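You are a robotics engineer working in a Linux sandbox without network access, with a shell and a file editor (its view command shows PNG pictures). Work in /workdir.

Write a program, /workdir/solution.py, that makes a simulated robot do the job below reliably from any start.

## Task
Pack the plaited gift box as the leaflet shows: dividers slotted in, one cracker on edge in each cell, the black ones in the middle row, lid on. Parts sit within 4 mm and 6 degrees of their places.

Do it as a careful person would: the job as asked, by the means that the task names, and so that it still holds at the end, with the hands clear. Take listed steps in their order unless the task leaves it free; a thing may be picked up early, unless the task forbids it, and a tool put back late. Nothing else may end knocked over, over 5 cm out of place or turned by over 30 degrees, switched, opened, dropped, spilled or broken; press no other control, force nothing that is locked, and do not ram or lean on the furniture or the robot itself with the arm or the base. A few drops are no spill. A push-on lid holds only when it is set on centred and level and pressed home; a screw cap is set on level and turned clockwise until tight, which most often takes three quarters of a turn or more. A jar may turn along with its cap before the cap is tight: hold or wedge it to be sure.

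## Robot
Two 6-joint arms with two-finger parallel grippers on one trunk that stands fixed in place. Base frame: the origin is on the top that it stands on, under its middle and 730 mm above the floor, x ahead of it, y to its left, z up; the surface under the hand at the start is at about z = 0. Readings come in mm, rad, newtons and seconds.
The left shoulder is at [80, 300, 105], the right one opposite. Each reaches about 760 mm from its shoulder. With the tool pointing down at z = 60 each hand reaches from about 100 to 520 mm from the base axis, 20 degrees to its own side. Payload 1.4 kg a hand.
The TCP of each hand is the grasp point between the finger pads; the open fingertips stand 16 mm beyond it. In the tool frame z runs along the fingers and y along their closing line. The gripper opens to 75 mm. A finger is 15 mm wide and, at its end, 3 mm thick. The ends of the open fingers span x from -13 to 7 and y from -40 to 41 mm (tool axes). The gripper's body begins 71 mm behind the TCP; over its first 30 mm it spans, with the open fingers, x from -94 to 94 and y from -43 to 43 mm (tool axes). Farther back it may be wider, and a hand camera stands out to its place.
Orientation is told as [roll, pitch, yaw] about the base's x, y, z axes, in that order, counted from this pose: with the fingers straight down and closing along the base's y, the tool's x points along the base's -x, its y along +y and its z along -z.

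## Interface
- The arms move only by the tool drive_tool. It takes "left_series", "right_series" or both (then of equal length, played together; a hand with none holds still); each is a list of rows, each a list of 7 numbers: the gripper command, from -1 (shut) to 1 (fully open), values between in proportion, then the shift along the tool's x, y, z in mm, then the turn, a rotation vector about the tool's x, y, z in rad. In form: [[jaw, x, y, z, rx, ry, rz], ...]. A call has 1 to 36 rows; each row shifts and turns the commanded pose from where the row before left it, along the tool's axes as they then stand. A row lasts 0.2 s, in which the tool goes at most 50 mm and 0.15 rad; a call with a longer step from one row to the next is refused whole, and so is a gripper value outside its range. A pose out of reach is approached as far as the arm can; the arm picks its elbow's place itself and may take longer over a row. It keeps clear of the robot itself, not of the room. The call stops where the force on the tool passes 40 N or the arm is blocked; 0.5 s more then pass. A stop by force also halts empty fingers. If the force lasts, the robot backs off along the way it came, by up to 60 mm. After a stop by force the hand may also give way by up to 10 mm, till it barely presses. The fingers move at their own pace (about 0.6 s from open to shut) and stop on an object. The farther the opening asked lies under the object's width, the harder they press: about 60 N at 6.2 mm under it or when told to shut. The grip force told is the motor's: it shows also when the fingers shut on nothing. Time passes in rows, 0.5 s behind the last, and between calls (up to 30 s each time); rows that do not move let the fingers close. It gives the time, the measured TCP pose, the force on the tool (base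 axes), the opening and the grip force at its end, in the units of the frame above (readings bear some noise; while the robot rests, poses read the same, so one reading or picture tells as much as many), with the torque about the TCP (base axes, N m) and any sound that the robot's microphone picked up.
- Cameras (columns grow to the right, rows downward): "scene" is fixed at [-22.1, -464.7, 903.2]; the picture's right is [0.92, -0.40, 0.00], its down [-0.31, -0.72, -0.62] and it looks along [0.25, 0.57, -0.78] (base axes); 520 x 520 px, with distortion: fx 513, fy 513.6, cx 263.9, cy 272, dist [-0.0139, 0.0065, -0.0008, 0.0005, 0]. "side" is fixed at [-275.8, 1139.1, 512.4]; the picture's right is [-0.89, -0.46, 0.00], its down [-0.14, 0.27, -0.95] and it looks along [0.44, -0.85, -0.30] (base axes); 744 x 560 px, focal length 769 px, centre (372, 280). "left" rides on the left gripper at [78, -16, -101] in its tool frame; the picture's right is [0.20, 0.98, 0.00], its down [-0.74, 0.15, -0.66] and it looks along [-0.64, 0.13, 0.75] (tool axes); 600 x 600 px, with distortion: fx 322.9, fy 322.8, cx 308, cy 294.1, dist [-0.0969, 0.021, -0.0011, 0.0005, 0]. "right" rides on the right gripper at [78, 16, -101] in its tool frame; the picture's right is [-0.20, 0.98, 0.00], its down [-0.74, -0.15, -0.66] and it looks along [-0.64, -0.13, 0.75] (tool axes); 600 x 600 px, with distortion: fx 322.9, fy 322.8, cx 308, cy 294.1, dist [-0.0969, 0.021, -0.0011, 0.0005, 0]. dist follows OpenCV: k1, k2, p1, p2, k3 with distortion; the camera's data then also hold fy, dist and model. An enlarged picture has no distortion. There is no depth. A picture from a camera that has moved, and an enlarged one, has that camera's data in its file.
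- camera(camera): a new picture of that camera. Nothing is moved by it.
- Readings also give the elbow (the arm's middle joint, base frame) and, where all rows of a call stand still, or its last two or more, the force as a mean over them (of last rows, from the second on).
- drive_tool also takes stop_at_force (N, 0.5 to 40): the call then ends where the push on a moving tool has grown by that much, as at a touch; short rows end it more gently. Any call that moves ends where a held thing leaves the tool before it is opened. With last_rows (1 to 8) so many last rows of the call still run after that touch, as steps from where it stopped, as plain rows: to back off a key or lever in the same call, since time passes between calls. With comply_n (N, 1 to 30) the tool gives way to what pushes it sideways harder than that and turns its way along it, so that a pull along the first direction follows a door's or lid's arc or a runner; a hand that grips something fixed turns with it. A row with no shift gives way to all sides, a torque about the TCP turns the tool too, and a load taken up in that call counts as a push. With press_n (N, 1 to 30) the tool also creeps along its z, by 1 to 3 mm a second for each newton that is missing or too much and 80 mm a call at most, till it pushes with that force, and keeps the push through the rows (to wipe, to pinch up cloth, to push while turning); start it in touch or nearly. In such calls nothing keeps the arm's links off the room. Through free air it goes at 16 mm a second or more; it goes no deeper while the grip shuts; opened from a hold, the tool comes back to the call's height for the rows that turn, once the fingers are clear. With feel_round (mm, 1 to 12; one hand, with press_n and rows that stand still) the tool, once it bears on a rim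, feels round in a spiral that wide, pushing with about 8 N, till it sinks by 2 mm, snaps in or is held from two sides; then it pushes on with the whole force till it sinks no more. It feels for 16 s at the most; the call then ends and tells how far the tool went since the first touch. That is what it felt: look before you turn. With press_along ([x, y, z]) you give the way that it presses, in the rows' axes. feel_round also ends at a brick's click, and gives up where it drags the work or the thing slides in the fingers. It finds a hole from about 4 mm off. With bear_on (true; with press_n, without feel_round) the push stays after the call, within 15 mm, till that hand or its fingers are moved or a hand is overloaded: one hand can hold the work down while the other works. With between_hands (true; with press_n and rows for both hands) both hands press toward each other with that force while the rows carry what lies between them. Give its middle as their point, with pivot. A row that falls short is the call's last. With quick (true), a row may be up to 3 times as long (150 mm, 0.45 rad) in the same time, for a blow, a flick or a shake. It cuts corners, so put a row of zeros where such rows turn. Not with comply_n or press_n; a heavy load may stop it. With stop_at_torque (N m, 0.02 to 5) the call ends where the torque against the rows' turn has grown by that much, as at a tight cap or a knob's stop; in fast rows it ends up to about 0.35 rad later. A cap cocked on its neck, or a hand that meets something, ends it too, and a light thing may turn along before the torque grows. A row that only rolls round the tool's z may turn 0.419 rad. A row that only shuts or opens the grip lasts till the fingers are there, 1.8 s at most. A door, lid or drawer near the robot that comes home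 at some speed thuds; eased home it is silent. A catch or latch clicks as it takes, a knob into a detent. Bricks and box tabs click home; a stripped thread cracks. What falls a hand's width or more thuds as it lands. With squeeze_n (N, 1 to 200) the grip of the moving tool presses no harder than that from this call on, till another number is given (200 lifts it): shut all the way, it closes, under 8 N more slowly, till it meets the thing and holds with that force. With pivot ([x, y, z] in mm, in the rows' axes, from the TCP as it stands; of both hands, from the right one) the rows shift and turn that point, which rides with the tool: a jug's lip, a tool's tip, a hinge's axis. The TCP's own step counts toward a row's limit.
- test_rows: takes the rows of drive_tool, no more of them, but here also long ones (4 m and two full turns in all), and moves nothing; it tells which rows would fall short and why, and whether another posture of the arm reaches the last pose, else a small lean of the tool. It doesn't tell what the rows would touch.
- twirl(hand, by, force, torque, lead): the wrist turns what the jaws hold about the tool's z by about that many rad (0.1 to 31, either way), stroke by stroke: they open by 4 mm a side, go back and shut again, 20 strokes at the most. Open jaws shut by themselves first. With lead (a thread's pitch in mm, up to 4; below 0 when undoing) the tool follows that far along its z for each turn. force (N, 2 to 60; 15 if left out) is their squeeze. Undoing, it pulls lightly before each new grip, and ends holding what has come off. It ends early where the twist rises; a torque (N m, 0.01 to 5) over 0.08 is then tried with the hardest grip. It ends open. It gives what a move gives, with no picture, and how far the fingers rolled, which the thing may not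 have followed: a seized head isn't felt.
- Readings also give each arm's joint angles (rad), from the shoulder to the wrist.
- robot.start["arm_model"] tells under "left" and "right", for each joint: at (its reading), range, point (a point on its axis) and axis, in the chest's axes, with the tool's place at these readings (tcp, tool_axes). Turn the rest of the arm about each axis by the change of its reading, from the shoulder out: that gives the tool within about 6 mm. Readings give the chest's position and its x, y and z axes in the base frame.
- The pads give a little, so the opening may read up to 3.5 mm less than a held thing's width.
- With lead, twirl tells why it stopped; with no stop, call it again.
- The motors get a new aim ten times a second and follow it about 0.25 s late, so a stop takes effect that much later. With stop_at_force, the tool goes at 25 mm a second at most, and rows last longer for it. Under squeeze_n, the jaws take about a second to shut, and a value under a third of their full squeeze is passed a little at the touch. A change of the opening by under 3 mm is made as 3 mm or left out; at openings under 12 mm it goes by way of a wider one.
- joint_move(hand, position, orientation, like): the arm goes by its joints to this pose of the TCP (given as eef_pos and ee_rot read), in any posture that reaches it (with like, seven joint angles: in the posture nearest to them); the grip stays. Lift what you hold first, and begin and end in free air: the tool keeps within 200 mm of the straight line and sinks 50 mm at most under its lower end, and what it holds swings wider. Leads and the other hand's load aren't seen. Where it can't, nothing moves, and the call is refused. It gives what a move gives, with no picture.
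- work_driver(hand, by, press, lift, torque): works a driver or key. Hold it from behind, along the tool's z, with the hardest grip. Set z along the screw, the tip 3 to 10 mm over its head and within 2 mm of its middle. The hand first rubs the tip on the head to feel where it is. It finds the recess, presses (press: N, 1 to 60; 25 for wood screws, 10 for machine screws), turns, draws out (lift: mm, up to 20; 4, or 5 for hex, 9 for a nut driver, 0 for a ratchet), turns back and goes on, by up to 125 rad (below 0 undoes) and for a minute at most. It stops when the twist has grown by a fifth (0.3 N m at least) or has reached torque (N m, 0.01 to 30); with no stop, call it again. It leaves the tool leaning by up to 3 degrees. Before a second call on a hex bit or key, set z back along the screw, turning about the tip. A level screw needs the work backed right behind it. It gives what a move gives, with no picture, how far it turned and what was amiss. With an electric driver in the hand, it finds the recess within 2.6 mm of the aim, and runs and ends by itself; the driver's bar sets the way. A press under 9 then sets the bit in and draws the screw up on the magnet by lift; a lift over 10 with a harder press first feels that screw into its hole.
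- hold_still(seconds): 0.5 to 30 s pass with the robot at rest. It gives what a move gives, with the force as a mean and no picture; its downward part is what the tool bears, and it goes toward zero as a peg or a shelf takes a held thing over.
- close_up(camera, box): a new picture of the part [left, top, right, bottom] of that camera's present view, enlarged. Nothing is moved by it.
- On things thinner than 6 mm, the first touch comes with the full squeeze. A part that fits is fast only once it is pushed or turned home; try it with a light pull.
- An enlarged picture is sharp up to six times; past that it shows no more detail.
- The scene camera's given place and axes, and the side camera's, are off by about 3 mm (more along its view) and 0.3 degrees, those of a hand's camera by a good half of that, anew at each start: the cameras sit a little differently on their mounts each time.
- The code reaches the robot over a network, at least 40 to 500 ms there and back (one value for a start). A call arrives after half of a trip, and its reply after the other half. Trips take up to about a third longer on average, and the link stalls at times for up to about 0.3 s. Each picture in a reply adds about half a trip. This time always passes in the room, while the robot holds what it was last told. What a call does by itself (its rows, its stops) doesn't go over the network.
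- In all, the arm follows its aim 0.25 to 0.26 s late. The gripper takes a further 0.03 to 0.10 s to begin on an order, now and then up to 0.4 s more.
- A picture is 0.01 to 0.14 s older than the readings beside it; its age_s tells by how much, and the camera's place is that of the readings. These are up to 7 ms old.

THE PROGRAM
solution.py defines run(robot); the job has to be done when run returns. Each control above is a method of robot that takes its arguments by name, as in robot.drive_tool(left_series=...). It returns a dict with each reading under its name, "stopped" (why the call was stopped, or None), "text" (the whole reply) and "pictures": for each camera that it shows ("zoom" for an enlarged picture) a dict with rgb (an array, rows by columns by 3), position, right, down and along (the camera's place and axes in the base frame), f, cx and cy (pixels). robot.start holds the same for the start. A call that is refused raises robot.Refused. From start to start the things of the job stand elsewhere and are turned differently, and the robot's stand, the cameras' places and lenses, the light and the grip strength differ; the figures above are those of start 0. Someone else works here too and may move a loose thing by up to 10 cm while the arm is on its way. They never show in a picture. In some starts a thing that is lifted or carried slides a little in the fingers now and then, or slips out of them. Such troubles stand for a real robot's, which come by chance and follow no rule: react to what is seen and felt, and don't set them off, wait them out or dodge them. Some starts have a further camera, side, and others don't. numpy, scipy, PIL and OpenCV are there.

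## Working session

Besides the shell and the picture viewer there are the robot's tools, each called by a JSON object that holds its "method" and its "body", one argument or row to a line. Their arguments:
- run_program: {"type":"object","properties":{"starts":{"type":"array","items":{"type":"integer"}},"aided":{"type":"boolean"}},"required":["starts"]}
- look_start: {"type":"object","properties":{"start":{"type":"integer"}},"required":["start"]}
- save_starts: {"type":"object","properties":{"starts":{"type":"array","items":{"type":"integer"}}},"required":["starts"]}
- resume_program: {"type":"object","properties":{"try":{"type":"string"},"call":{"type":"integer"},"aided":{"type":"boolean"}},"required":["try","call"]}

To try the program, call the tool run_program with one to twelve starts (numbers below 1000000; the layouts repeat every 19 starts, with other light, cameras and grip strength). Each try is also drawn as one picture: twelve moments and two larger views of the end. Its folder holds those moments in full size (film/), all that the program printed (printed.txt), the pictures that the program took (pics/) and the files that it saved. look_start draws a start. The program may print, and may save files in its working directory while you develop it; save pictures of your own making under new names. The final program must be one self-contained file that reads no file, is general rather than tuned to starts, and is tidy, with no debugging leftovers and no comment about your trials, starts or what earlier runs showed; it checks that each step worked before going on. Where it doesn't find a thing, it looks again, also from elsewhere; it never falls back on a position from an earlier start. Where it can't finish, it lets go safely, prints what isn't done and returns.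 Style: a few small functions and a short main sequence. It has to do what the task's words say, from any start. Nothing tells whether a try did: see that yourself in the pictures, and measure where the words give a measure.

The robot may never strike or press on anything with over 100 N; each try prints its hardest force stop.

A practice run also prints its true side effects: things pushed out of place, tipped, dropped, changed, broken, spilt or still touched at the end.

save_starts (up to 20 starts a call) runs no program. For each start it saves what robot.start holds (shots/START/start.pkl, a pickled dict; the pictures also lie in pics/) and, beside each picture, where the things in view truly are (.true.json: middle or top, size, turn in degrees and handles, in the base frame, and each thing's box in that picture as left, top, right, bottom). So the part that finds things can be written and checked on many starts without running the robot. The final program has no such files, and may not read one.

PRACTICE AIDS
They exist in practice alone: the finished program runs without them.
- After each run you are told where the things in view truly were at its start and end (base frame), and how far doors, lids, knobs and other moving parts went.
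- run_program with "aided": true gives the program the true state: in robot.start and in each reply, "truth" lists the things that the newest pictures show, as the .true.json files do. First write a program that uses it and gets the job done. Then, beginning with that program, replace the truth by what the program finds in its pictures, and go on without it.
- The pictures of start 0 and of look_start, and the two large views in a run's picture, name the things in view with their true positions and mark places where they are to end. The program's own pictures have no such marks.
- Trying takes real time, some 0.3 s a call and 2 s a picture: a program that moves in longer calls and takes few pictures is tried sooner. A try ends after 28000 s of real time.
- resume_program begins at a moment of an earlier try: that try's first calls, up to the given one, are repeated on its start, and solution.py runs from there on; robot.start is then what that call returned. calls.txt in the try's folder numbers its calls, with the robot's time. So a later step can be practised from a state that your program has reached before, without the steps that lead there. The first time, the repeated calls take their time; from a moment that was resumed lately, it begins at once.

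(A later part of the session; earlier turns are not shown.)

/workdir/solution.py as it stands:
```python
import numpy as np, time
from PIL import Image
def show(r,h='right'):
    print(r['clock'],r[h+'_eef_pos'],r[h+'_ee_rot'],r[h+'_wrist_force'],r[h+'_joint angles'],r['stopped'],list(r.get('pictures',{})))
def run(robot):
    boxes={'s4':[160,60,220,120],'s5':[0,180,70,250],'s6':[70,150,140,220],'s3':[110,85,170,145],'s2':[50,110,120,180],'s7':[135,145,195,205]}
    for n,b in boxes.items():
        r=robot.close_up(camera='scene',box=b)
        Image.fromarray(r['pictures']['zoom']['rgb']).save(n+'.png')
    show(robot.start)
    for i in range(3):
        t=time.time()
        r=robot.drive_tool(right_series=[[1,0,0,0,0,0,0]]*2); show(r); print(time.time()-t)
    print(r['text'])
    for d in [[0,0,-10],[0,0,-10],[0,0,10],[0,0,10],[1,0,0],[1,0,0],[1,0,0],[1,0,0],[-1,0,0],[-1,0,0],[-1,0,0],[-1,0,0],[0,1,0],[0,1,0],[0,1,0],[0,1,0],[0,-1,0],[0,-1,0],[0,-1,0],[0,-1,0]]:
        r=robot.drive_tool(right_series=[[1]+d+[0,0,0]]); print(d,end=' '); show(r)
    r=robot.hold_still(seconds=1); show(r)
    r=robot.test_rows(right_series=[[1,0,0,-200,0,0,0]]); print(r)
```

View /workdir/pics/a.png

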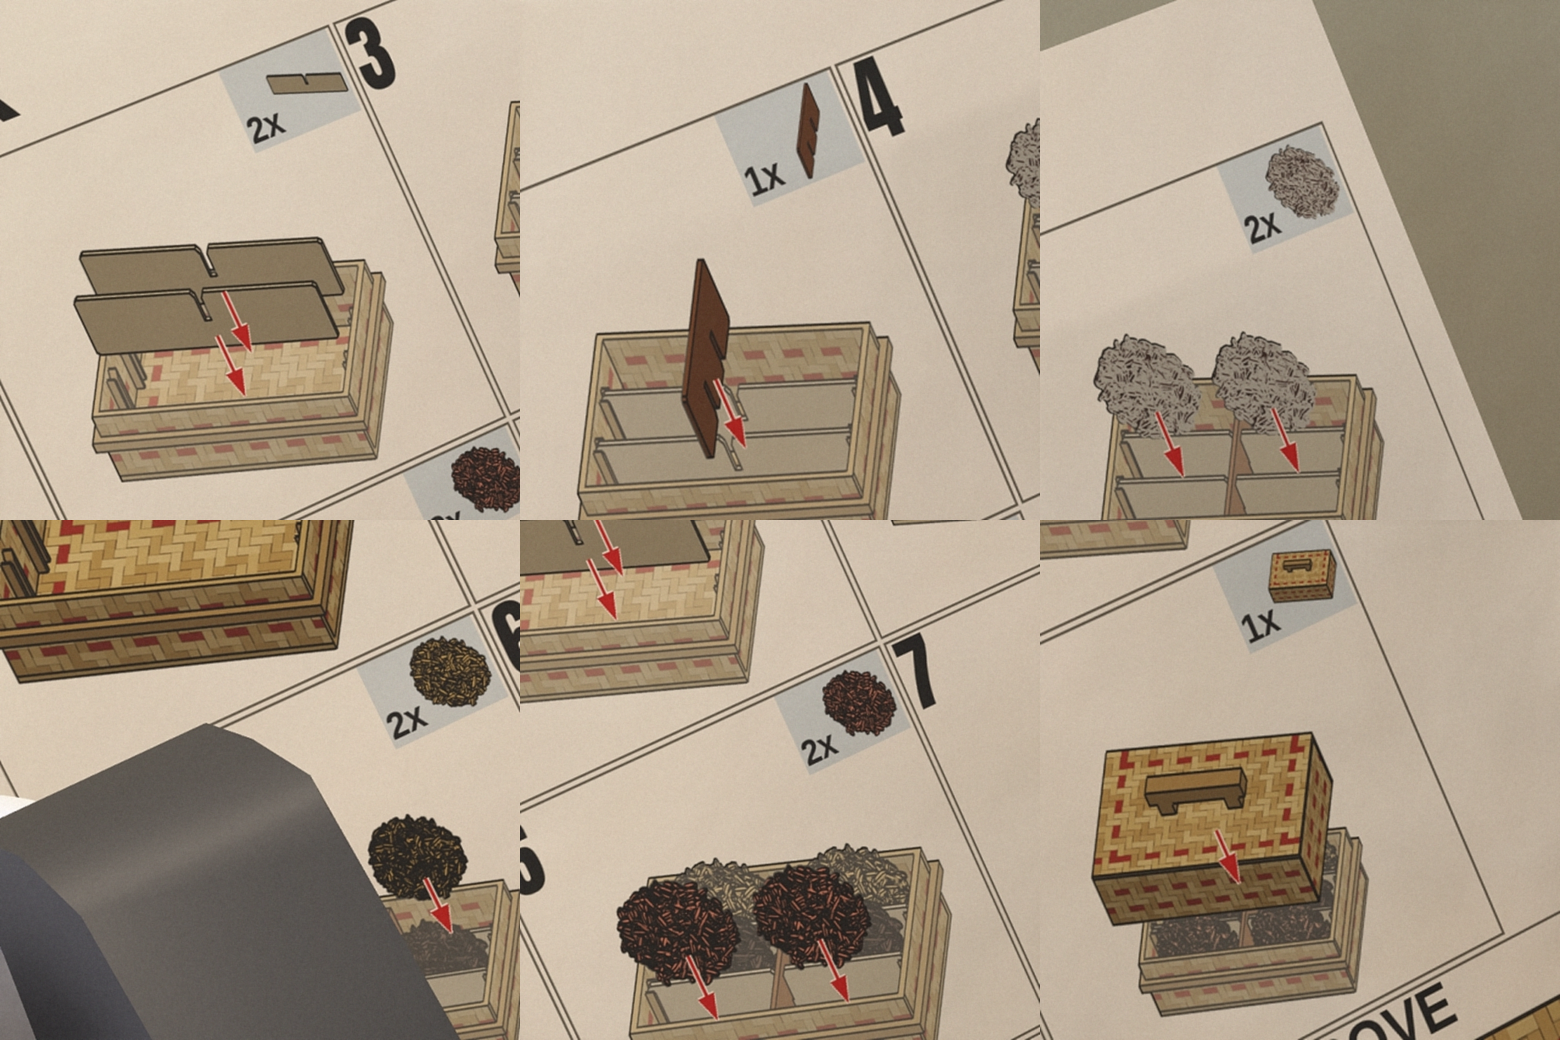

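```bash
mkdir -p /workdir/dev; cd /workdir/dev; cat > kin.py <<'E'
import numpy as np, cv2
from scipy.spatial.transform import Rotation as Rot

SHOULDER = {'left': np.array([60., 300., 105.]), 'right': np.array([60., -300., 105.])}
LO = np.array([-2.58, -1.536, 0.035, -1.536, 0.035, -2.059])
HI = np.array([3.02, 2.059, 3.054, 1.536, 3.107, 2.059])
UPPER, FORE, BEND = 264.0, 252.3, 1.811
DOWN = np.diag([-1., 1., -1., 1.])

def pose(p=(0, 0, 0), r=(0, 0, 0)):
    T = np.eye(4); T[:3, :3] = cv2.Rodrigues(np.array(r, float))[0]; T[:3, 3] = p
    return T
def inv(T): return np.linalg.inv(T)
def rotvec(T): return Rot.from_matrix(T[:3, :3]).as_rotvec()
def tool(p, yaw=0., tilt=0.):
    """tilt>0: fingers lean forward, away from the camera side"""
    return pose(p, (0, 0, yaw)) @ pose(r=(0, -tilt, 0)) @ DOWN
def read_pose(r, h):
    T = np.eye(4); T[:3, :3] = Rot.from_euler('xyz', r[h + '_ee_rot']).as_matrix(); T[:3, 3] = r[h + '_eef_pos']
    return T @ DOWN
def fk(h, q):
    T = pose(SHOULDER[h], (0, 0, q[0])) @ pose((20, 0, 0), (0, q[1], 0)) @ pose((0, 0, UPPER), (0, q[2] - BEND, 0))
    T = T @ pose((FORE, 0, 0), (0, q[3] + BEND - np.pi, 0)) @ pose((0, 0, -74), (q[4] - np.pi / 2, 0, 0))
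    return T @ pose(r=(0, 0, q[5])) @ pose((-44, 0, -166.3)) @ DOWN
def ik(h, T):
    w = (T @ [-44, 0, -166.3, 1])[:3] - SHOULDER[h]
    q0 = np.arctan2(w[1], w[0])
    R = pose(r=(0, 0, -q0))[:3, :3] @ (T @ DOWN)[:3, :3]
    pitch = np.arctan2(R[0, 2], R[2, 2]); side = -np.arcsin(R[1, 2]); roll = np.arctan2(R[1, 0], R[1, 1])
    x = np.hypot(w[0], w[1]) - 20 + 74 * np.sin(pitch); z = w[2] + 74 * np.cos(pitch)
    d = np.hypot(x, z)
    if d > UPPER + FORE - 1: return None
    a = np.arccos((UPPER**2 + d * d - FORE**2) / (2 * UPPER * d)); b = np.arccos((FORE**2 + d * d - UPPER**2) / (2 * FORE * d))
    q1 = np.arctan2(x, z) - a; q2 = a + b + BEND - np.pi / 2
    return np.array([q0, q1, q2, pitch + np.pi - q1 - q2, side + np.pi / 2, roll])
def margin(h, T):
    q = ik(h, T)
    return -1 if q is None else min(np.min(q - LO), np.min(HI - q), q[2]-0.24)
def joints(r, h):
    q = np.delete(np.array(r[h + '_joint angles'], float), 2)
    return q * ([-1, 1, 1, 1, 1, 1] if h == 'left' else [1, 1, 1, 1, 1, -1]) if h=='left' else np.array([q[0],q[1],q[2],q[3],np.pi-q[4],-q[5]])
E
python3 -c "
from kin import *
import pickle
np.set_printoptions(precision=3,suppress=True)
for s in [0,3,8]:
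  r=pickle.load(open(f'../shots/{s}/start.pkl','rb'))
  for h in ['left','right']:
    T=read_pose(r,h); print(ik(h,T),joints(r,h)); print((inv(T)@fk(h,joints(r,h)))[:3,3],rotvec(inv(T)@fk(h,joints(r,h))))
    p=r['pictures'][h]; C=np.eye(4); C[:3,:4]=np.c_[p['right'],p['down'],p['along'],p['position']]; print((inv(T)@C)[:3].ravel(),p['f'],p['cx'],p['cy'],p['dist'])
T=tool((300,0,80),-1.5,.3); print(np.abs(fk('left',ik('left',T))-T).max())
for yb in [70,20,-30,-80]:
  for h,yaw in [('left',-90),('left',90),('right',90),('right',-90),('left',0),('right',0)]:
    o=[]
    for t in [-10,0,10,20,30]:
      zs=[z for z in range(40,260,5) if margin(h,tool((325,yb,z),np.radians(yaw),np.radians(t)))>0.06]
      o.append((t,min(zs),max(zs)) if zs else None)
    if any(o): print(yb,h,yaw,o)
"
```

```text
[-0.007  0.446  1.329  1.407  1.566  0.007] [-0.007  0.447  1.328  1.407  1.566  0.007]
[-0.175  0.167  0.173] [-0.  0. -0.]
[   0.202   -0.739   -0.643   79.315    0.98     0.151    0.133  -16.006
   -0.001   -0.657    0.754 -101.231] 322.9 308.0 294.1 [-0.097  0.021 -0.001  0.001  0.   ]
[ 0.007  0.464  1.282  1.429  1.577 -0.007] [ 0.007  0.464  1.281  1.429  1.578 -0.007]
[-0.112  0.006 -0.188] [-0.001 -0.001  0.   ]
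[  -0.204   -0.738   -0.643   76.382    0.979   -0.155   -0.132   15.207
   -0.002   -0.656    0.755 -101.146] 322.9 308.0 294.1 [-0.097  0.021 -0.001  0.001  0.   ]
[-0.007  0.445  1.375  1.336  1.566  0.007] [-0.007  0.445  1.375  1.335  1.566  0.007]
[-0.2    0.224  0.163] [-0.    -0.001  0.   ]
[   0.204   -0.738   -0.643   77.927    0.979    0.154    0.133  -17.607
    0.001   -0.657    0.754 -101.332] 322.9 308.0 294.1 [-0.097  0.021 -0.001  0.001  0.   ]
[ 0.006  0.462  1.268  1.453  1.576 -0.008] [ 0.007  0.463  1.269  1.452  1.576 -0.009]
[-0.078  0.239  0.397] [0.001 0.    0.   ]
[  -0.202   -0.738   -0.644   76.845    0.979   -0.152   -0.133   17.26
    0.001   -0.658    0.753 -100.978] 322.9 308.0 294.1 [-0.097  0.021 -0.001  0.001  0.   ]
[-0.008  0.448  1.303  1.405  1.566  0.008] [-0.007  0.449  1.3    1.407  1.566  0.009]
[-0.132  0.332 -0.331] [-0.     0.    -0.002]
[   0.205   -0.739   -0.642   76.429    0.979    0.154    0.136  -15.808
   -0.001   -0.656    0.755 -101.462] 322.9 308.0 294.1 [-0.097  0.021 -0.001  0.001  0.   ]
[0.007 0.461 1.258 1.457 1.577 0.011] [0.007 0.461 1.26  1.456 1.578 0.01 ]
[-0.043 -0.06   0.472] [-0.     0.     0.001]
[  -0.201   -0.738   -0.644   78.817    0.98    -0.153   -0.13    16.163
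   -0.002   -0.657    0.754 -100.893] 322.9 308.0 294.1 [-0.097  0.021 -0.001  0.001  0.   ]
1.2434497875801753e-13
70 left -90 [(-10, 40, 100), (0, 40, 140), (10, 40, 170), (20, 40, 205), (30, 40, 240)]
70 right 90 [None, (0, 40, 40), (10, 40, 110), (20, 40, 165), (30, 40, 215)]
70 left 0 [(-10, 40, 95), (0, 40, 135), (10, 40, 175), (20, 40, 215), (30, 40, 255)]
70 right 0 [None, (0, 40, 55), (10, 40, 100), (20, 40, 145), (30, 40, 180)]
20 left -90 [(-10, 40, 70), (0, 40, 115), (10, 40, 160), (20, 40, 200), (30, 40, 240)]
20 right 90 [None, (0, 40, 90), (10, 40, 140), (20, 40, 190), (30, 40, 235)]
20 left 0 [(-10, 40, 75), (0, 40, 120), (10, 40, 160), (20, 40, 195), (30, 40, 235)]
20 right 0 [(-10, 40, 50), (0, 40, 95), (10, 40, 140), (20, 40, 175), (30, 40, 215)]
-30 left -90 [None, (0, 40, 85), (10, 40, 135), (20, 40, 185), (30, 40, 230)]
-30 right 90 [(-10, 40, 75), (0, 40, 120), (10, 40, 165), (20, 40, 200), (30, 40, 240)]
-30 left 0 [(-10, 40, 40), (0, 40, 90), (10, 40, 130), (20, 40, 170), (30, 40, 210)]
-30 right 0 [(-10, 40, 75), (0, 40, 120), (10, 40, 160), (20, 40, 200), (30, 40, 240)]
-80 left -90 [None, None, (10, 40, 100), (20, 40, 160), (30, 40, 210)]
-80 right 90 [(-10, 40, 105), (0, 40, 140), (10, 40, 175), (20, 40, 205), (30, 40, 235)]
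-80 left 0 [None, (0, 40, 45), (10, 40, 95), (20, 40, 135), (30, 40, 175)]
-80 right 0 [(-10, 40, 95), (0, 40, 140), (10, 40, 180), (20, 40, 215), (30, 40, 255)]
```

```bash
cd /workdir/dev; cat > mv0.py <<'E'
import pickle
class Arm:
    def __init__(s, robot, h):
        s.robot, s.h, s.jaw = robot, h, 1.
        s.r = robot.start
    @property
    def T(s): return read_pose(s.r, s.h)
    def rows(s, poses, start, step=30, turn=.12):
        out = []; A = start
        for B in poses:
            D = inv(A) @ B; n = max(1, int(np.ceil(max(np.linalg.norm(D[:3, 3]) / step, np.linalg.norm(rotvec(D)) / turn))))
            P = np.eye(4)
            for i in range(1, n + 1):
                Q = pose(D[:3, 3] * i / n, rotvec(D) * i / n); d = inv(P) @ Q; P = Q
                out.append([s.jaw, *map(float, d[:3, 3]), *map(float, rotvec(d))])
            A = B
        return out
    def play(s, rows, **k):
        for i in range(0, len(rows), 36):
            s.r = s.robot.drive_tool(**{s.h + '_series': rows[i:i + 36]}, **k)
            if s.r['stopped']: print('STOP', s.r['stopped']); return False
        return True
    def line(s, *poses, step=30, **k): return s.play(s.rows(poses, s.T, step), **k)
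    def swing(s, *poses):
        q = ik(s.h, s.T); path = []
        for P in poses:
            q2 = ik(s.h, P); n = int(np.abs(q2 - q).max() / .06) + 1
            path += [fk(s.h, q + (q2 - q) * i / n) for i in range(1, n + 1)]; q = q2
        s.line(*path)
        D=inv(s.T)@poses[-1]; print('off',D[:3,3].round(1),rotvec(D).round(3),s.r[s.h+'_wrist_force'])
        return s.line(poses[-1])
    def grip(s, mm, **k):
        s.jaw = mm / 37.5 - 1
        return s.play([[s.jaw, 0, 0, 0, 0, 0, 0]], **k)
LOG = {}
def snap(robot, name, cam, box=None, arm=None):
    r = robot.close_up(camera=cam, box=[int(v) for v in box]) if box is not None else robot.camera(camera=cam)
    p = r['pictures']['zoom' if box is not None else cam]
    LOG[name] = dict(p, r={k: v for k, v in (arm.r if arm else r).items() if k != 'pictures'}, keys=list(r), truth=r.get('truth'))
    cv2.imwrite(name + '.png', p['rgb'][:, :, ::-1])
    return p
def dump(): pickle.dump(LOG, open('log.pkl', 'wb'))
rad = np.radians
E
cat > ex1.py <<'E'
def run(robot):
    L = Arm(robot, 'left')
    views = [('b0',(330,70,170),0,15),('b1',(290,70,130),-90,0),('b2',(290,70,120),-90,20),('b3',(290,30,150),-90,20),('b4',(255,70,100),-90,0),
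             ('b5',(290,90,140),-45,0),('b6',(290,100,140),45,10),('b7',(290,70,110),0,0),('b8',(290,130,150),-90,0),('s0',(202,254,150),-73,0),('s1',(202,254,150),17,0),('d0',(449,294,140),-95,0),('d1',(449,294,140),-5,0),('d2',(411,297,100),-95,0)]
    for n,p,yaw,t in views:
        T=tool(p,rad(yaw),rad(t)); print(n,round(margin('left',T),2),end=' ')
        if margin('left',T)<0: continue
        L.swing(T); snap(robot,n,'left',arm=L)
        if n in('b1','b7','s0','d1','d0'): snap(robot,n+'z','left',[130,0,470,340],arm=L)
    print(LOG['b0']['keys'])
    dump()
E
cat kin.py mv0.py ex1.py > ../solution.py; cd ..; python3 -c "
import pickle,numpy as np,cv2
ims=[]
for s in range(19):
  r=pickle.load(open(f'shots/{s}/start.pkl','rb')); p=r['pictures']['left']; print(s,p['f'],p['cx'],p['cy'],p['dist'][:2],p['rgb'].shape[:2],r['left_opening'],end=' | ')
  if s<12: ims.append(cv2.resize(p['rgb'][230:330,350:450],(260,260),interpolation=cv2.INTER_NEAREST))
cv2.imwrite('pics/a.png',np.vstack([np.hstack(ims[:6]),np.hstack(ims[6:])])[:,:,::-1])"
```

```text
0 322.9 308.0 294.1 [-0.0969  0.021 ] (600, 600) 75.0 | 1 322.9 308.0 294.1 [-0.0969  0.021 ] (600, 600) 75.0 | 2 322.9 308.0 294.1 [-0.0969  0.021 ] (600, 600) 75.1 | 3 322.9 308.0 294.1 [-0.0969  0.021 ] (600, 600) 75.0 | 4 322.9 308.0 294.1 [-0.0969  0.021 ] (600, 600) 74.9 | 5 322.9 308.0 294.1 [-0.0969  0.021 ] (600, 600) 75.0 | 6 322.9 308.0 294.1 [-0.0969  0.021 ] (600, 600) 75.1 | 7 322.9 308.0 294.1 [-0.0969  0.021 ] (600, 600) 74.9 | 8 322.9 308.0 294.1 [-0.0969  0.021 ] (600, 600) 75.0 | 9 322.9 308.0 294.1 [-0.0969  0.021 ] (600, 600) 75.0 | 10 322.9 308.0 294.1 [-0.0969  0.021 ] (600, 600) 74.9 | 11 322.9 308.0 294.1 [-0.0969  0.021 ] (600, 600) 75.1 | 12 322.9 308.0 294.1 [-0.0969  0.021 ] (600, 600) 75.0 |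 13 322.9 308.0 294.1 [-0.0969  0.021 ] (600, 600) 75.0 | 14 322.9 308.0 294.1 [-0.0969  0.021 ] (600, 600) 75.1 | 15 322.9 308.0 294.1 [-0.0969  0.021 ] (600, 600) 75.0 | 16 322.9 308.0 294.1 [-0.0969  0.021 ] (600, 600) 75.0 | 17 322.9 308.0 294.1 [-0.0969  0.021 ] (600, 600) 75.0 | 18 322.9 308.0 294.1 [-0.0969  0.021 ] (600, 600) 75.0 | 
```

{"method": "run_program", "body": {
  "starts": [0]
}}

```text
start 0: the program ran to its end; ended at 59 s after 43 calls; force stops 0; side effects: none; picture: runs/004_start0/film.png
truly, at the start (base frame, mm): plaited lid middle [433.0, -148.0, 36.0], turned -78.0 degrees; long cream divider middle [449.0, 294.0, 27.0], turned -95.0 degrees; long cream divider middle [487.0, 290.0, 27.0], turned -95.0 degrees; short brown divider middle [411.0, 297.0, 27.0], turned -95.0 degrees; black fried cracker middle [149.0, 237.0, 38.0], turned -73.0 degrees; yellow fried cracker middle [202.0, 254.0, 38.0], turned -73.0 degrees; pink fried cracker middle [255.0, 271.0, 38.0], turned -73.0 degrees; pink fried cracker middle [134.0, -159.0, 38.0], turned -60.0 degrees; black fried cracker middle [183.0, -131.0, 38.0], turned -60.0 degrees; yellow fried cracker middle [231.0, -102.0, 38.0], turned -60.0 degrees; slotted block middle [449.0, 294.0, 9.0], turned -95.0 degrees; orange crank wheel middle [308.0, 445.0, 23.0], turned -90.0 degrees; cooling stand middle [202.0, 254.0, 17.0], turned -73.0 degrees; clear lid middle [445.0, 490.0, 13.0], turned -90.0 degrees; brass bush middle [235.0, 470.0, 5.0], turned -90.0 degrees; plaited gift box middle [290.0, 70.0, 32.0], turned -90.0 degrees
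truly, at the end (base frame, mm): plaited lid middle [433.0, -148.0, 36.0], turned -78.0 degrees; long cream divider middle [449.0, 294.0, 27.0], turned -95.0 degrees; long cream divider middle [487.0, 290.0, 27.0], turned -95.0 degrees; short brown divider middle [411.0, 297.0, 27.0], turned -95.0 degrees; black fried cracker middle [149.0, 237.0, 38.0], turned -73.0 degrees; yellow fried cracker middle [202.0, 254.0, 38.0], turned -73.0 degrees; pink fried cracker middle [255.0, 271.0, 38.0], turned -73.0 degrees; pink fried cracker middle [134.0, -159.0, 38.0], turned -60.0 degrees; black fried cracker middle [183.0, -131.0, 38.0], turned -60.0 degrees; yellow fried cracker middle [231.0, -102.0, 38.0], turned -60.0 degrees; slotted block middle [449.0, 294.0, 9.0], turned -95.0 degrees; orange crank wheel middle [308.0, 445.0, 23.0], turned -90.0 degrees; clear lid middle [445.0, 490.0, 13.0], turned -90.0 degrees; cooling stand middle [202.0, 254.0, 17.0], turned -73.0 degrees; brass bush middle [235.0, 470.0, 5.0], turned -90.0 degrees; plaited gift box middle [290.0, 70.0, 32.0], turned -90.0 degrees
b0 0.18 off [-1.2 -0.6 -2.5] [ 0.001 -0.009 -0.003] [1.7, -0.6, 1.7]
b1 0.14 off [ 0.1 -2.5  3. ] [0.018 0.003 0.004] [-0.5, 1.4, 0.1]
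b2 0.47 off [ 0.8  1.  -0.8] [-0.007 -0.003 -0.008] [0.8, -0.5, 0.1]
b3 0.35 off [ 0.5 -0.5  0.5] [0.003 0.019 0.002] [-0.8, 1.5, -1.0]
b4 0.29 off [ 0.7 -0.5  0.9] [0.003 0.005 0.002] [-1.1, 1.8, -0.1]
b5 0.11 off [-0.7  0.2 -0.9] [ 0.007 -0.002 -0.009] [0.1, 1.0, -0.3]
b6 0.15 off [-1.4 -0.   0.4] [ 0.007 -0.006  0.002] [0.6, -0.3, 0.3]
b7 0.22 off [ 0.5 -2.7  0.9] [0.007 0.008 0.003] [0.6, 1.2, -0.1]
b8 0.11 off [ 3.6 -2.4 -2. ] [0.007 0.004 0.007] [1.5, -0.4, 1.1]
s0 0.06 off [ 1.  -1.3  1.2] [ 0.005  0.002 -0.011] [1.2, -0.6, 0.7]
s1 0.07 off [-2.3 -0.5 -0.7] [ 0.005 -0.012 -0.004] [-0.5, -0.4, 0.3]
d0 0.05 off [ 0.5 -0.1  4. ] [ 0.01  -0.     0.009] [-1.1, 0.0, -0.5]
d1 -0.1 d2 0.27 off [-2.6  0.1 -3.2] [-0.011 -0.    -0.004] [2.4, -0.1, 0.4]
['stopped', 'text', 'taken', 'pictures']
```

View /workdir/pics/a.png

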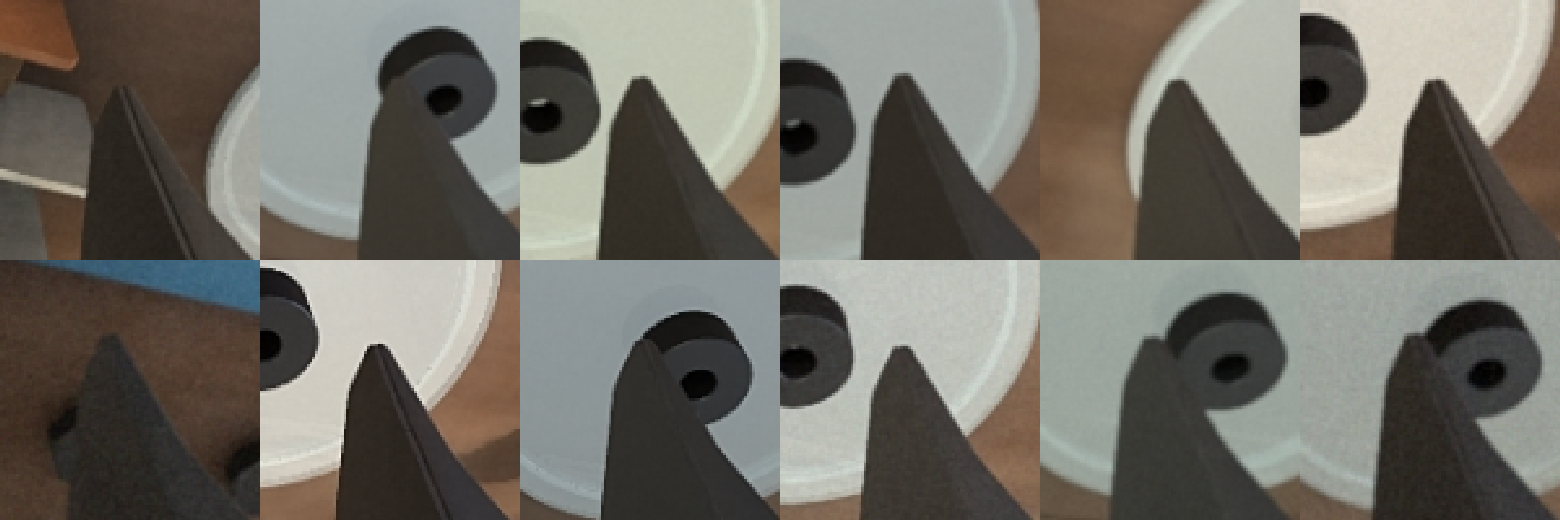

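```bash
cd /workdir/dev; cat > mont.py <<'E'
import sys,cv2,numpy as np
d=sys.argv[1]; cols=int(sys.argv[2]); sz=int(sys.argv[3]); names=sys.argv[4:]
ims=[]
for n in names:
    im=cv2.imread(f'{d}/{n}' + ('' if n.endswith(('.png','.jpg')) else '.png'))
    if im is None: im=np.zeros((sz,sz,3),np.uint8)
    s=sz/max(im.shape[:2]); im=cv2.resize(im,None,fx=s,fy=s,interpolation=cv2.INTER_AREA); o=np.zeros((sz,sz,3),np.uint8); o[:im.shape[0],:im.shape[1]]=im[:sz,:sz]
    cv2.putText(o,n.split('/')[-1],(4,16),0,.5,(0,255,0),1); ims.append(o)
while len(ims)%cols: ims.append(np.zeros_like(ims[0]))
cv2.imwrite('/workdir/pics/a.png',np.vstack([np.hstack(ims[i:i+cols]) for i in range(0,len(ims),cols)]))
E
python3 mont.py ../runs/004_start0 4 400 b0 b1 b2 b3 b4 b5 b6 b7 s0 s1 d0 d2; cp ../pics/a.png ../pics/b.png;  python3 mont.py ../runs/004_start0 2 600 b1z b7z s0z d0z
```

```text
(no output)
```

View /workdir/pics/b.png

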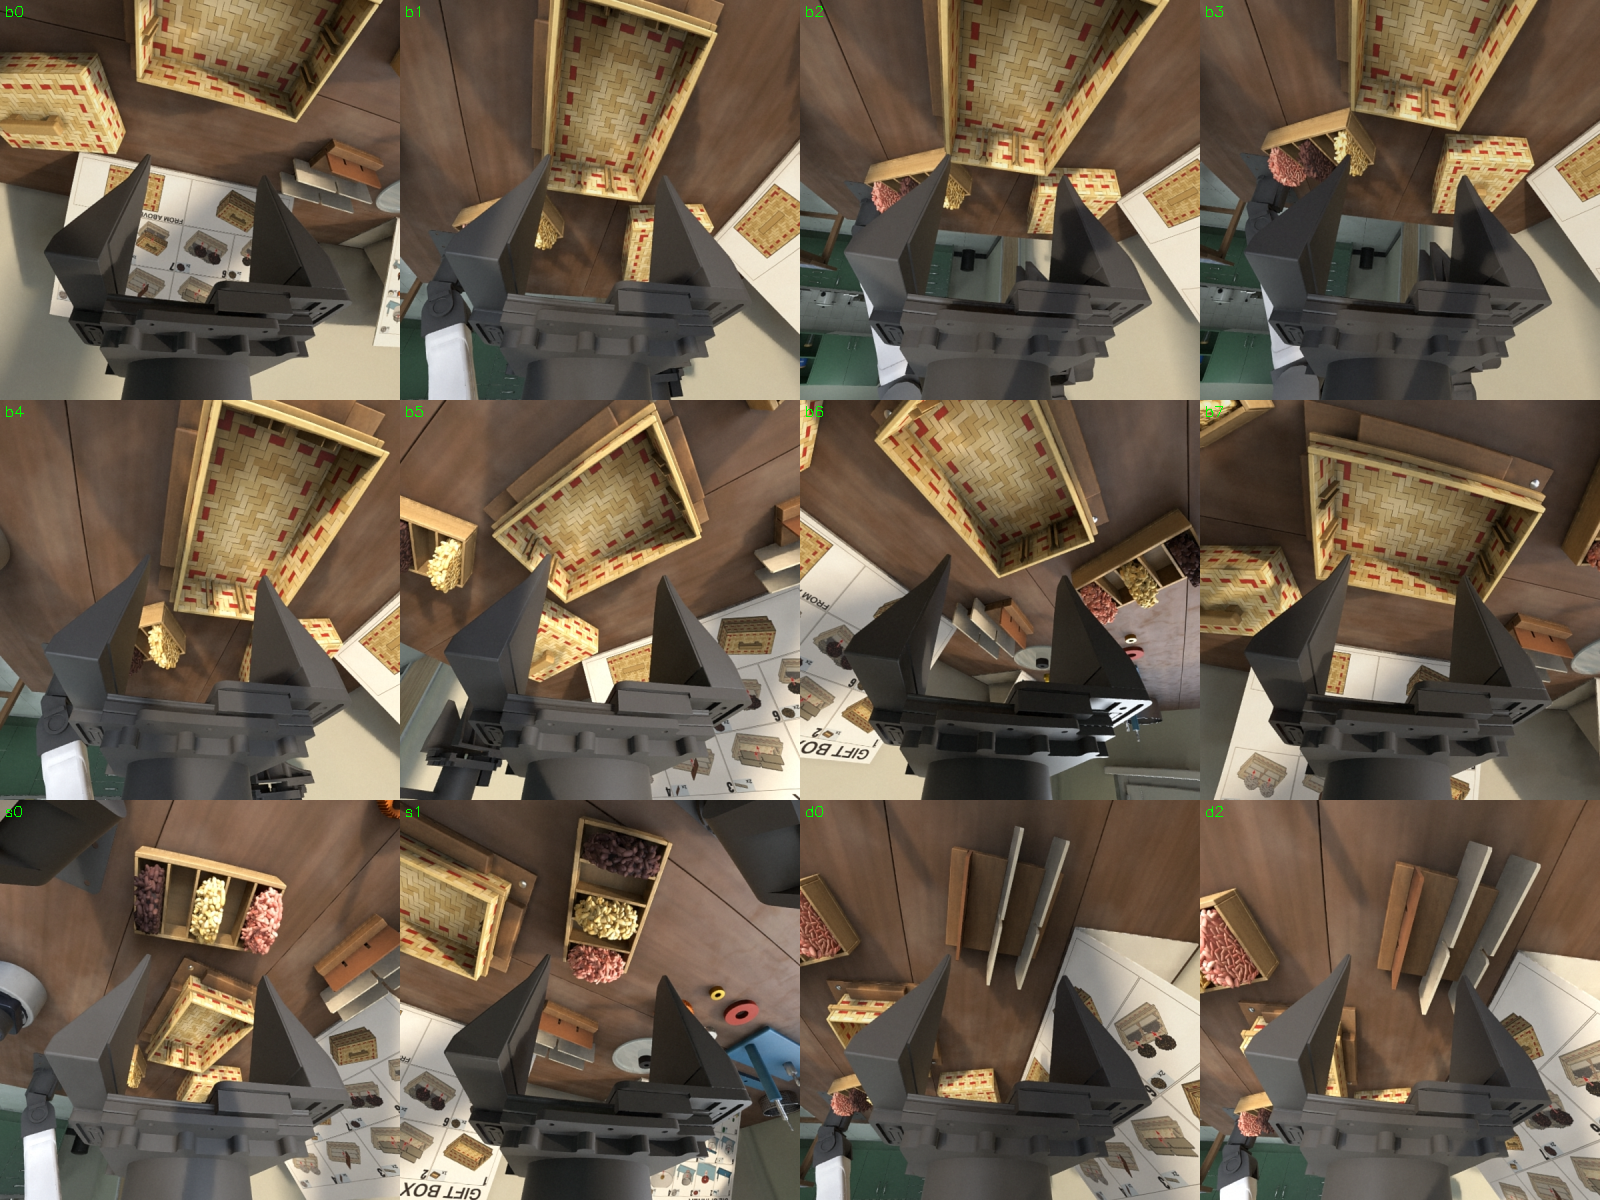

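View /workdir/pics/a.png

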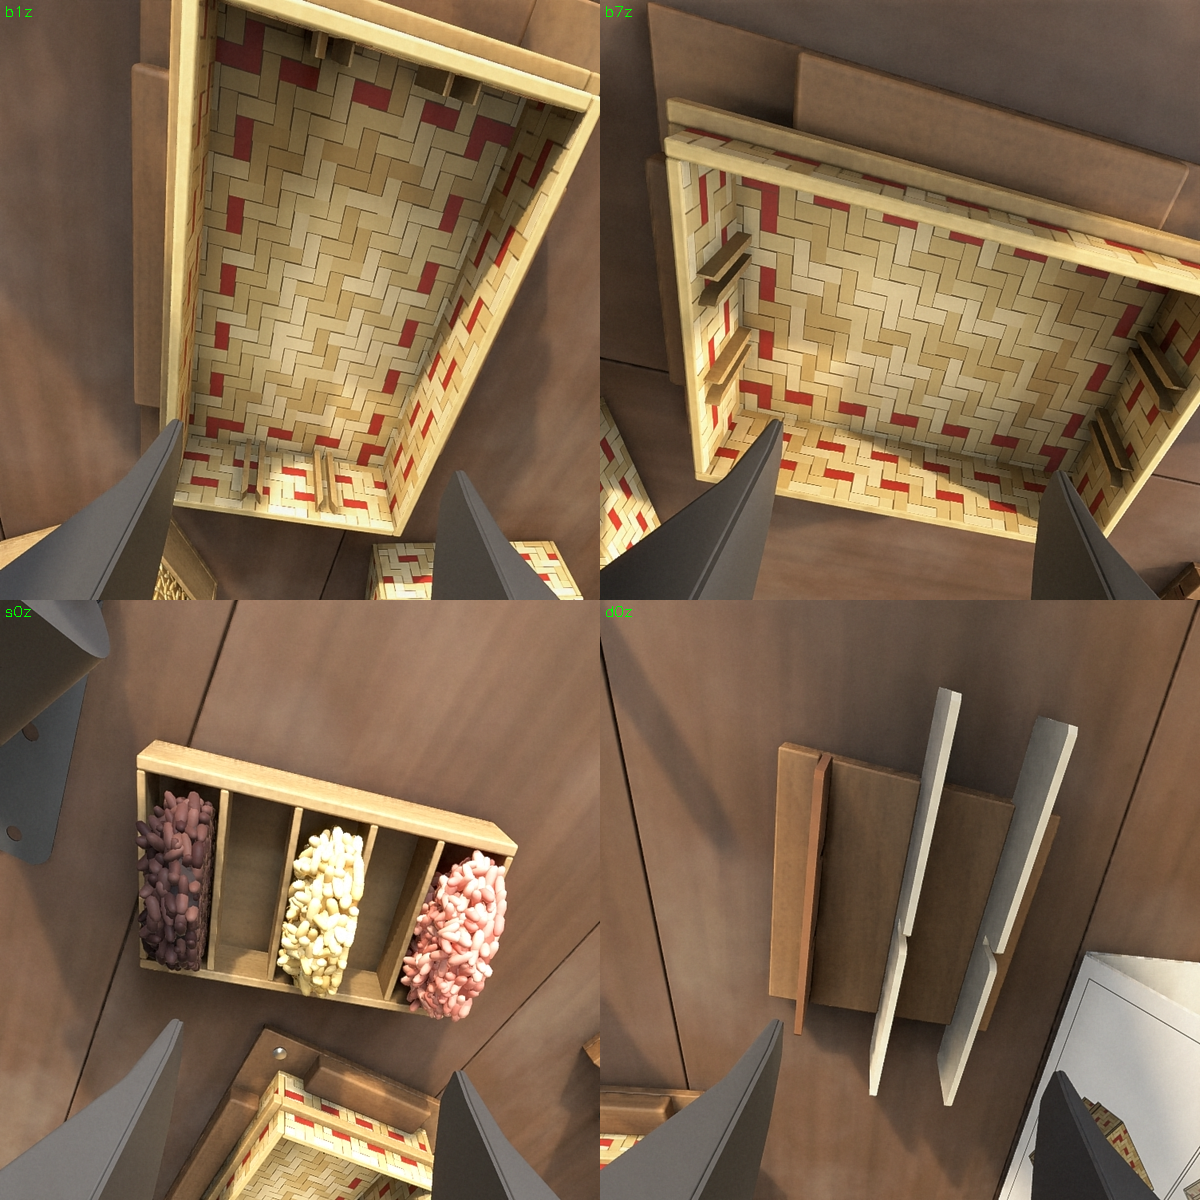

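```bash
cd /workdir/dev; cat > vt.py <<'E'
import json,pickle,numpy as np,cv2
from kin import *
np.set_printoptions(precision=2,suppress=True,linewidth=160)
class View:
    def __init__(s,p):
        s.T=np.eye(4); R=np.c_[p['right'],p['down'],p['along']]; s.T[:3,:3]=Rot.from_matrix(R).as_matrix(); s.T[:3,3]=p['position']
        s.K=np.array([[p['f'],0,p['cx']-.5],[0,p.get('fy',p['f']),p['cy']-.5],[0,0,1]])
        s.rgb=np.ascontiguousarray(p['rgb'])
        if 'dist' in p: s.rgb=cv2.undistort(s.rgb,s.K,np.array(p['dist'],float))
        s.p=p
    def px(s,P,T=None):
        T=s.T if T is None else T
        c=(np.asarray(P,float)-T[:3,3])@T[:3,:3]@s.K.T
        return c[...,:2]/c[...,2:]
def loadpic(f):
    p=json.load(open(f+'.json')); p['rgb']=cv2.imread(f+'.png')[:,:,::-1]; return View(p)
def rect(v,o,a,b,ra,rb,s=4,T=None,grid=10):
    A,B=np.meshgrid(np.arange(ra[0]*s,ra[1]*s+1)/s,np.arange(rb[0]*s,rb[1]*s+1)/s)
    P=np.array(o,float)+A[...,None]*np.array(a,float)+B[...,None]*np.array(b,float)
    u=v.px(P,T).astype(np.float32); im=cv2.remap(v.rgb,u[...,0],u[...,1],cv2.INTER_CUBIC)[:,:,::-1].copy()
    if grid:
        ov=im.copy()
        for x in range(int(np.ceil(ra[0]/grid))*grid,ra[1]+1,grid): cv2.line(ov,(int((x-ra[0])*s),0),(int((x-ra[0])*s),9999),(255,255,0),1); cv2.putText(im,str(x),(int((x-ra[0])*s)+2,12),0,.4,(0,255,0),1)
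        for y in range(int(np.ceil(rb[0]/grid))*grid,rb[1]+1,grid): cv2.line(ov,(0,int((y-rb[0])*s)),(9999,int((y-rb[0])*s)),(255,255,0),1); cv2.putText(im,str(y),(2,int((y-rb[0])*s)-2),0,.4,(0,255,0),1)
        im=cv2.addWeighted(im,.7,ov,.3,0)
    return im
def save(*ims,cols=None,name='a'):
    H=max(i.shape[0] for i in ims); W=max(i.shape[1] for i in ims); cols=cols or len(ims)
    ims=[np.pad(i,((0,H-i.shape[0]),(0,W-i.shape[1]),(0,0))) for i in ims]
    while len(ims)%cols: ims.append(ims[0]*0)
    cv2.imwrite(f'/workdir/pics/{name}.png',np.vstack([np.hstack(ims[i:i+cols]) for i in range(0,len(ims),cols)]))
E
python3 -c "
from vt import *
v=loadpic('../runs/002_start10/pics/006_zoom')
save(rect(v,(290,-30,58),(0,-1,0),(-1,0,0),(-120,120),(-80,100),5))"
```

```text
(no output)
```

View /workdir/pics/a.png

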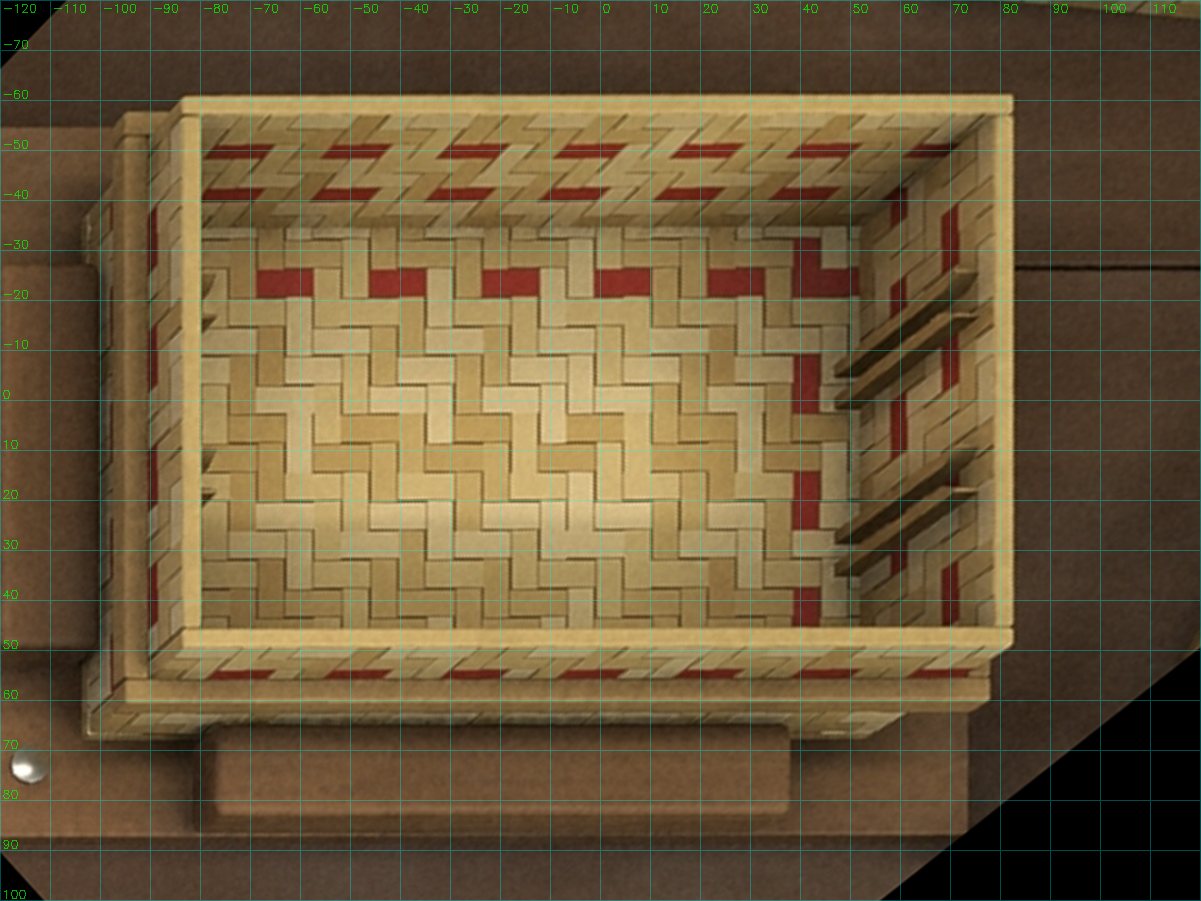

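```bash
cd /workdir/dev; cat > fit0.py <<'E'
from vt import *
from scipy.spatial import ConvexHull
import itertools
def cuboid(lo,hi): return np.array(list(itertools.product(*zip(lo,hi))),float)
def loop(a,b,z): 
    c=[(a,b,z),(-a,b,z),(-a,-b,z),(a,-b,z)]
    return [(c[i],c[(i+1)%4]) for i in range(4)]
def posts(a,b,z0,z1): return [((x,y,z0),(x,y,z1)) for x in(-a,a) for y in(-b,b)]
def walls(a,b,t,z0,z1): return [cuboid((-a,s*b,z0),(a,s*(b-t),z1)) for s in(-1,1)]+[cuboid((s*a,-b,z0),(s*(a-t),b,z1)) for s in(-1,1)]
class Shape:
    def __init__(s,edges,solids,step=3.):
        P=[];D=[];G=[]
        for g,(a,b) in enumerate(np.array(edges,float)):
            L=np.linalg.norm(b-a); n=max(1,int(L/step))
            for i in range(n): P.append(a+(b-a)*(i+.5)/n); D.append((b-a)/L); G.append(g)
        s.P,s.D,s.G=np.array(P),np.array(D),np.array(G); s.edges=edges
        s.planes=[np.unique(ConvexHull(c).equations.round(6),axis=0) for c in solids]
    def hides(s,T,eye,P):
        I=inv(T); e=I[:3,:3]@eye+I[:3,3]; d=P@I[:3,:3].T+I[:3,3]-e; out=np.zeros(len(P),bool)
        for E in s.planes:
            a=E[:,:3]@e+E[:,3]+.15; b=d@E[:,:3].T; t=-a/np.where(np.abs(b)<1e-9,1e-9,b)
            out|=np.where(b<0,t,0).max(1).clip(0)<np.where(b>=0,t,1).min(1).clip(max=1)
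        return out
def tf(T,P): return P@T[:3,:3].T+T[:3,3]
def profiles(v,C,sh,T,R,others=(),sm=3):
    P=tf(T,sh.P); ok=~sh.hides(T,C[:3,3],P)
    for o,To in others: ok&=~o.hides(To,C[:3,3],P)
    u=v.px(P,C); ok&=(u>3).all(1)&(u<np.array(v.rgb.shape[1::-1])-4).all(1)
    idx=np.nonzero(ok)[0]; P=P[idx]; u=u[idx]; t=v.px(P+sh.D[idx]@T[:3,:3].T,C)-u; ln=np.linalg.norm(t,axis=1,keepdims=True); t/=ln; n=t[:,::-1]*[1,-1]
    if not hasattr(v,'L'): v.L=cv2.GaussianBlur(np.log(v.rgb.astype(np.float32)+10),(0,0),.7)
    k=np.arange(-R-1,R+1.01,.5); pr=0
    for a in(-1,0,1):
        w=(u[:,None]+n[:,None]*k[None,:,None]+(t*ln*a)[:,None]).astype(np.float32)
        pr=pr+cv2.remap(v.L,w[...,0],w[...,1],cv2.INTER_LINEAR,borderMode=cv2.BORDER_REPLICATE)/3
    g=pr[:,4:]-pr[:,:-4]
    W=(sh.G[idx][:,None]==sh.G[idx])&(np.abs(idx[:,None]-idx)<=sm); g=np.tensordot((W/W.sum(1,keepdims=True)).astype(np.float32),g,1)
    m=g.mean(2); mag=np.sqrt(m**2+6*((g-m[...,None])**2).sum(2))
    return idx,P,u,n,k[2:-2],mag
def fit(v,C,sh,T,others=(),sched=(24,12,6,3,2),pivot=None):
    for R in sched:
        oth=[(o,To if To is not None else C) for o,To in others]
        idx,P,u,n,k,mag=profiles(v,C,sh,T,R+2,oth)
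        c=P.mean(0); mv=lambda d:pose(c+d[:3],d[3:])@pose(-c)
        J=np.array([((v.px(P,mv(d)@C)-u)*n).sum(1)/d.sum() for d in np.diag([.1]*3+[.001]*3)]).T
        s=mag**2/(mag**2+.15**2) if R>3 else mag**3/(mag**2+.15**2)
        d=np.zeros(6); prior=np.diag([1/20**2]*3+[1/.1**2]*3)
        for sg in np.repeat(np.geomspace(R/2,R/4,4),8):
            w=s*np.exp(-(k-(J@d)[:,None])**2/2/sg**2); W=w.sum(1)+1e-9; tgt=(w*k).sum(1)/W; W=W/W.mean()
            d=np.linalg.solve(J.T@(J*W[:,None])+prior,J.T@(W*tgt))
        C=mv(d)@C
    r=(tgt-J@d)
    return C,(mag[:,len(k)//2]**2/(mag[:,len(k)//2]**2+.1**2)).mean(),len(idx)
def draw(v,C,items,others=(),s=1,im=None):
    im=cv2.resize(v.rgb[:,:,::-1],None,fx=s,fy=s,interpolation=cv2.INTER_CUBIC) if im is None else im
    for sh,T in items:
        P=tf(T,sh.P); ok=~sh.hides(T,C[:3,3],P)
        for o,To in others: ok&=~o.hides(To if To is not None else C,C[:3,3],P)
        for u in (v.px(P[ok],C)+.5)*s-.5:
            if np.abs(u).max()<5000: cv2.circle(im,(int(round(u[0]*16)),int(round(u[1]*16))),12,(255,255,0),-1,cv2.LINE_AA,4)
    return im
def coarse(v,C,sh,T,R=40):
    """shift search in table plane on straw mask"""
    L=np.log(cv2.GaussianBlur(v.rgb,(0,0),1.5).astype(np.float32)+10); y=L[...,1]-L[...,2]; gr=L[...,0]-L[...,1]
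    m=((y>.2)&(y>gr*1.2))|(gr>.6); return m
E
cat > t1.py <<'E'
from fit0 import *
BOX=Shape(loop(83,55,58)+loop(79,51,58),walls(83,55,4,6,58))
LOG=pickle.load(open('../runs/004_start0/log.pkl','rb'))
B=pose((290,70,0),(0,0,-np.pi/2)); ims=[]
for n in ['b0','b1','b2','b4','b5','b6','b7','b8']:
    v=View(LOG[n]); ims.append(draw(v,v.T,[(BOX,B)])[:400])
save(*ims,cols=3)
E
python3 t1.py
```

```text
(no output)
```

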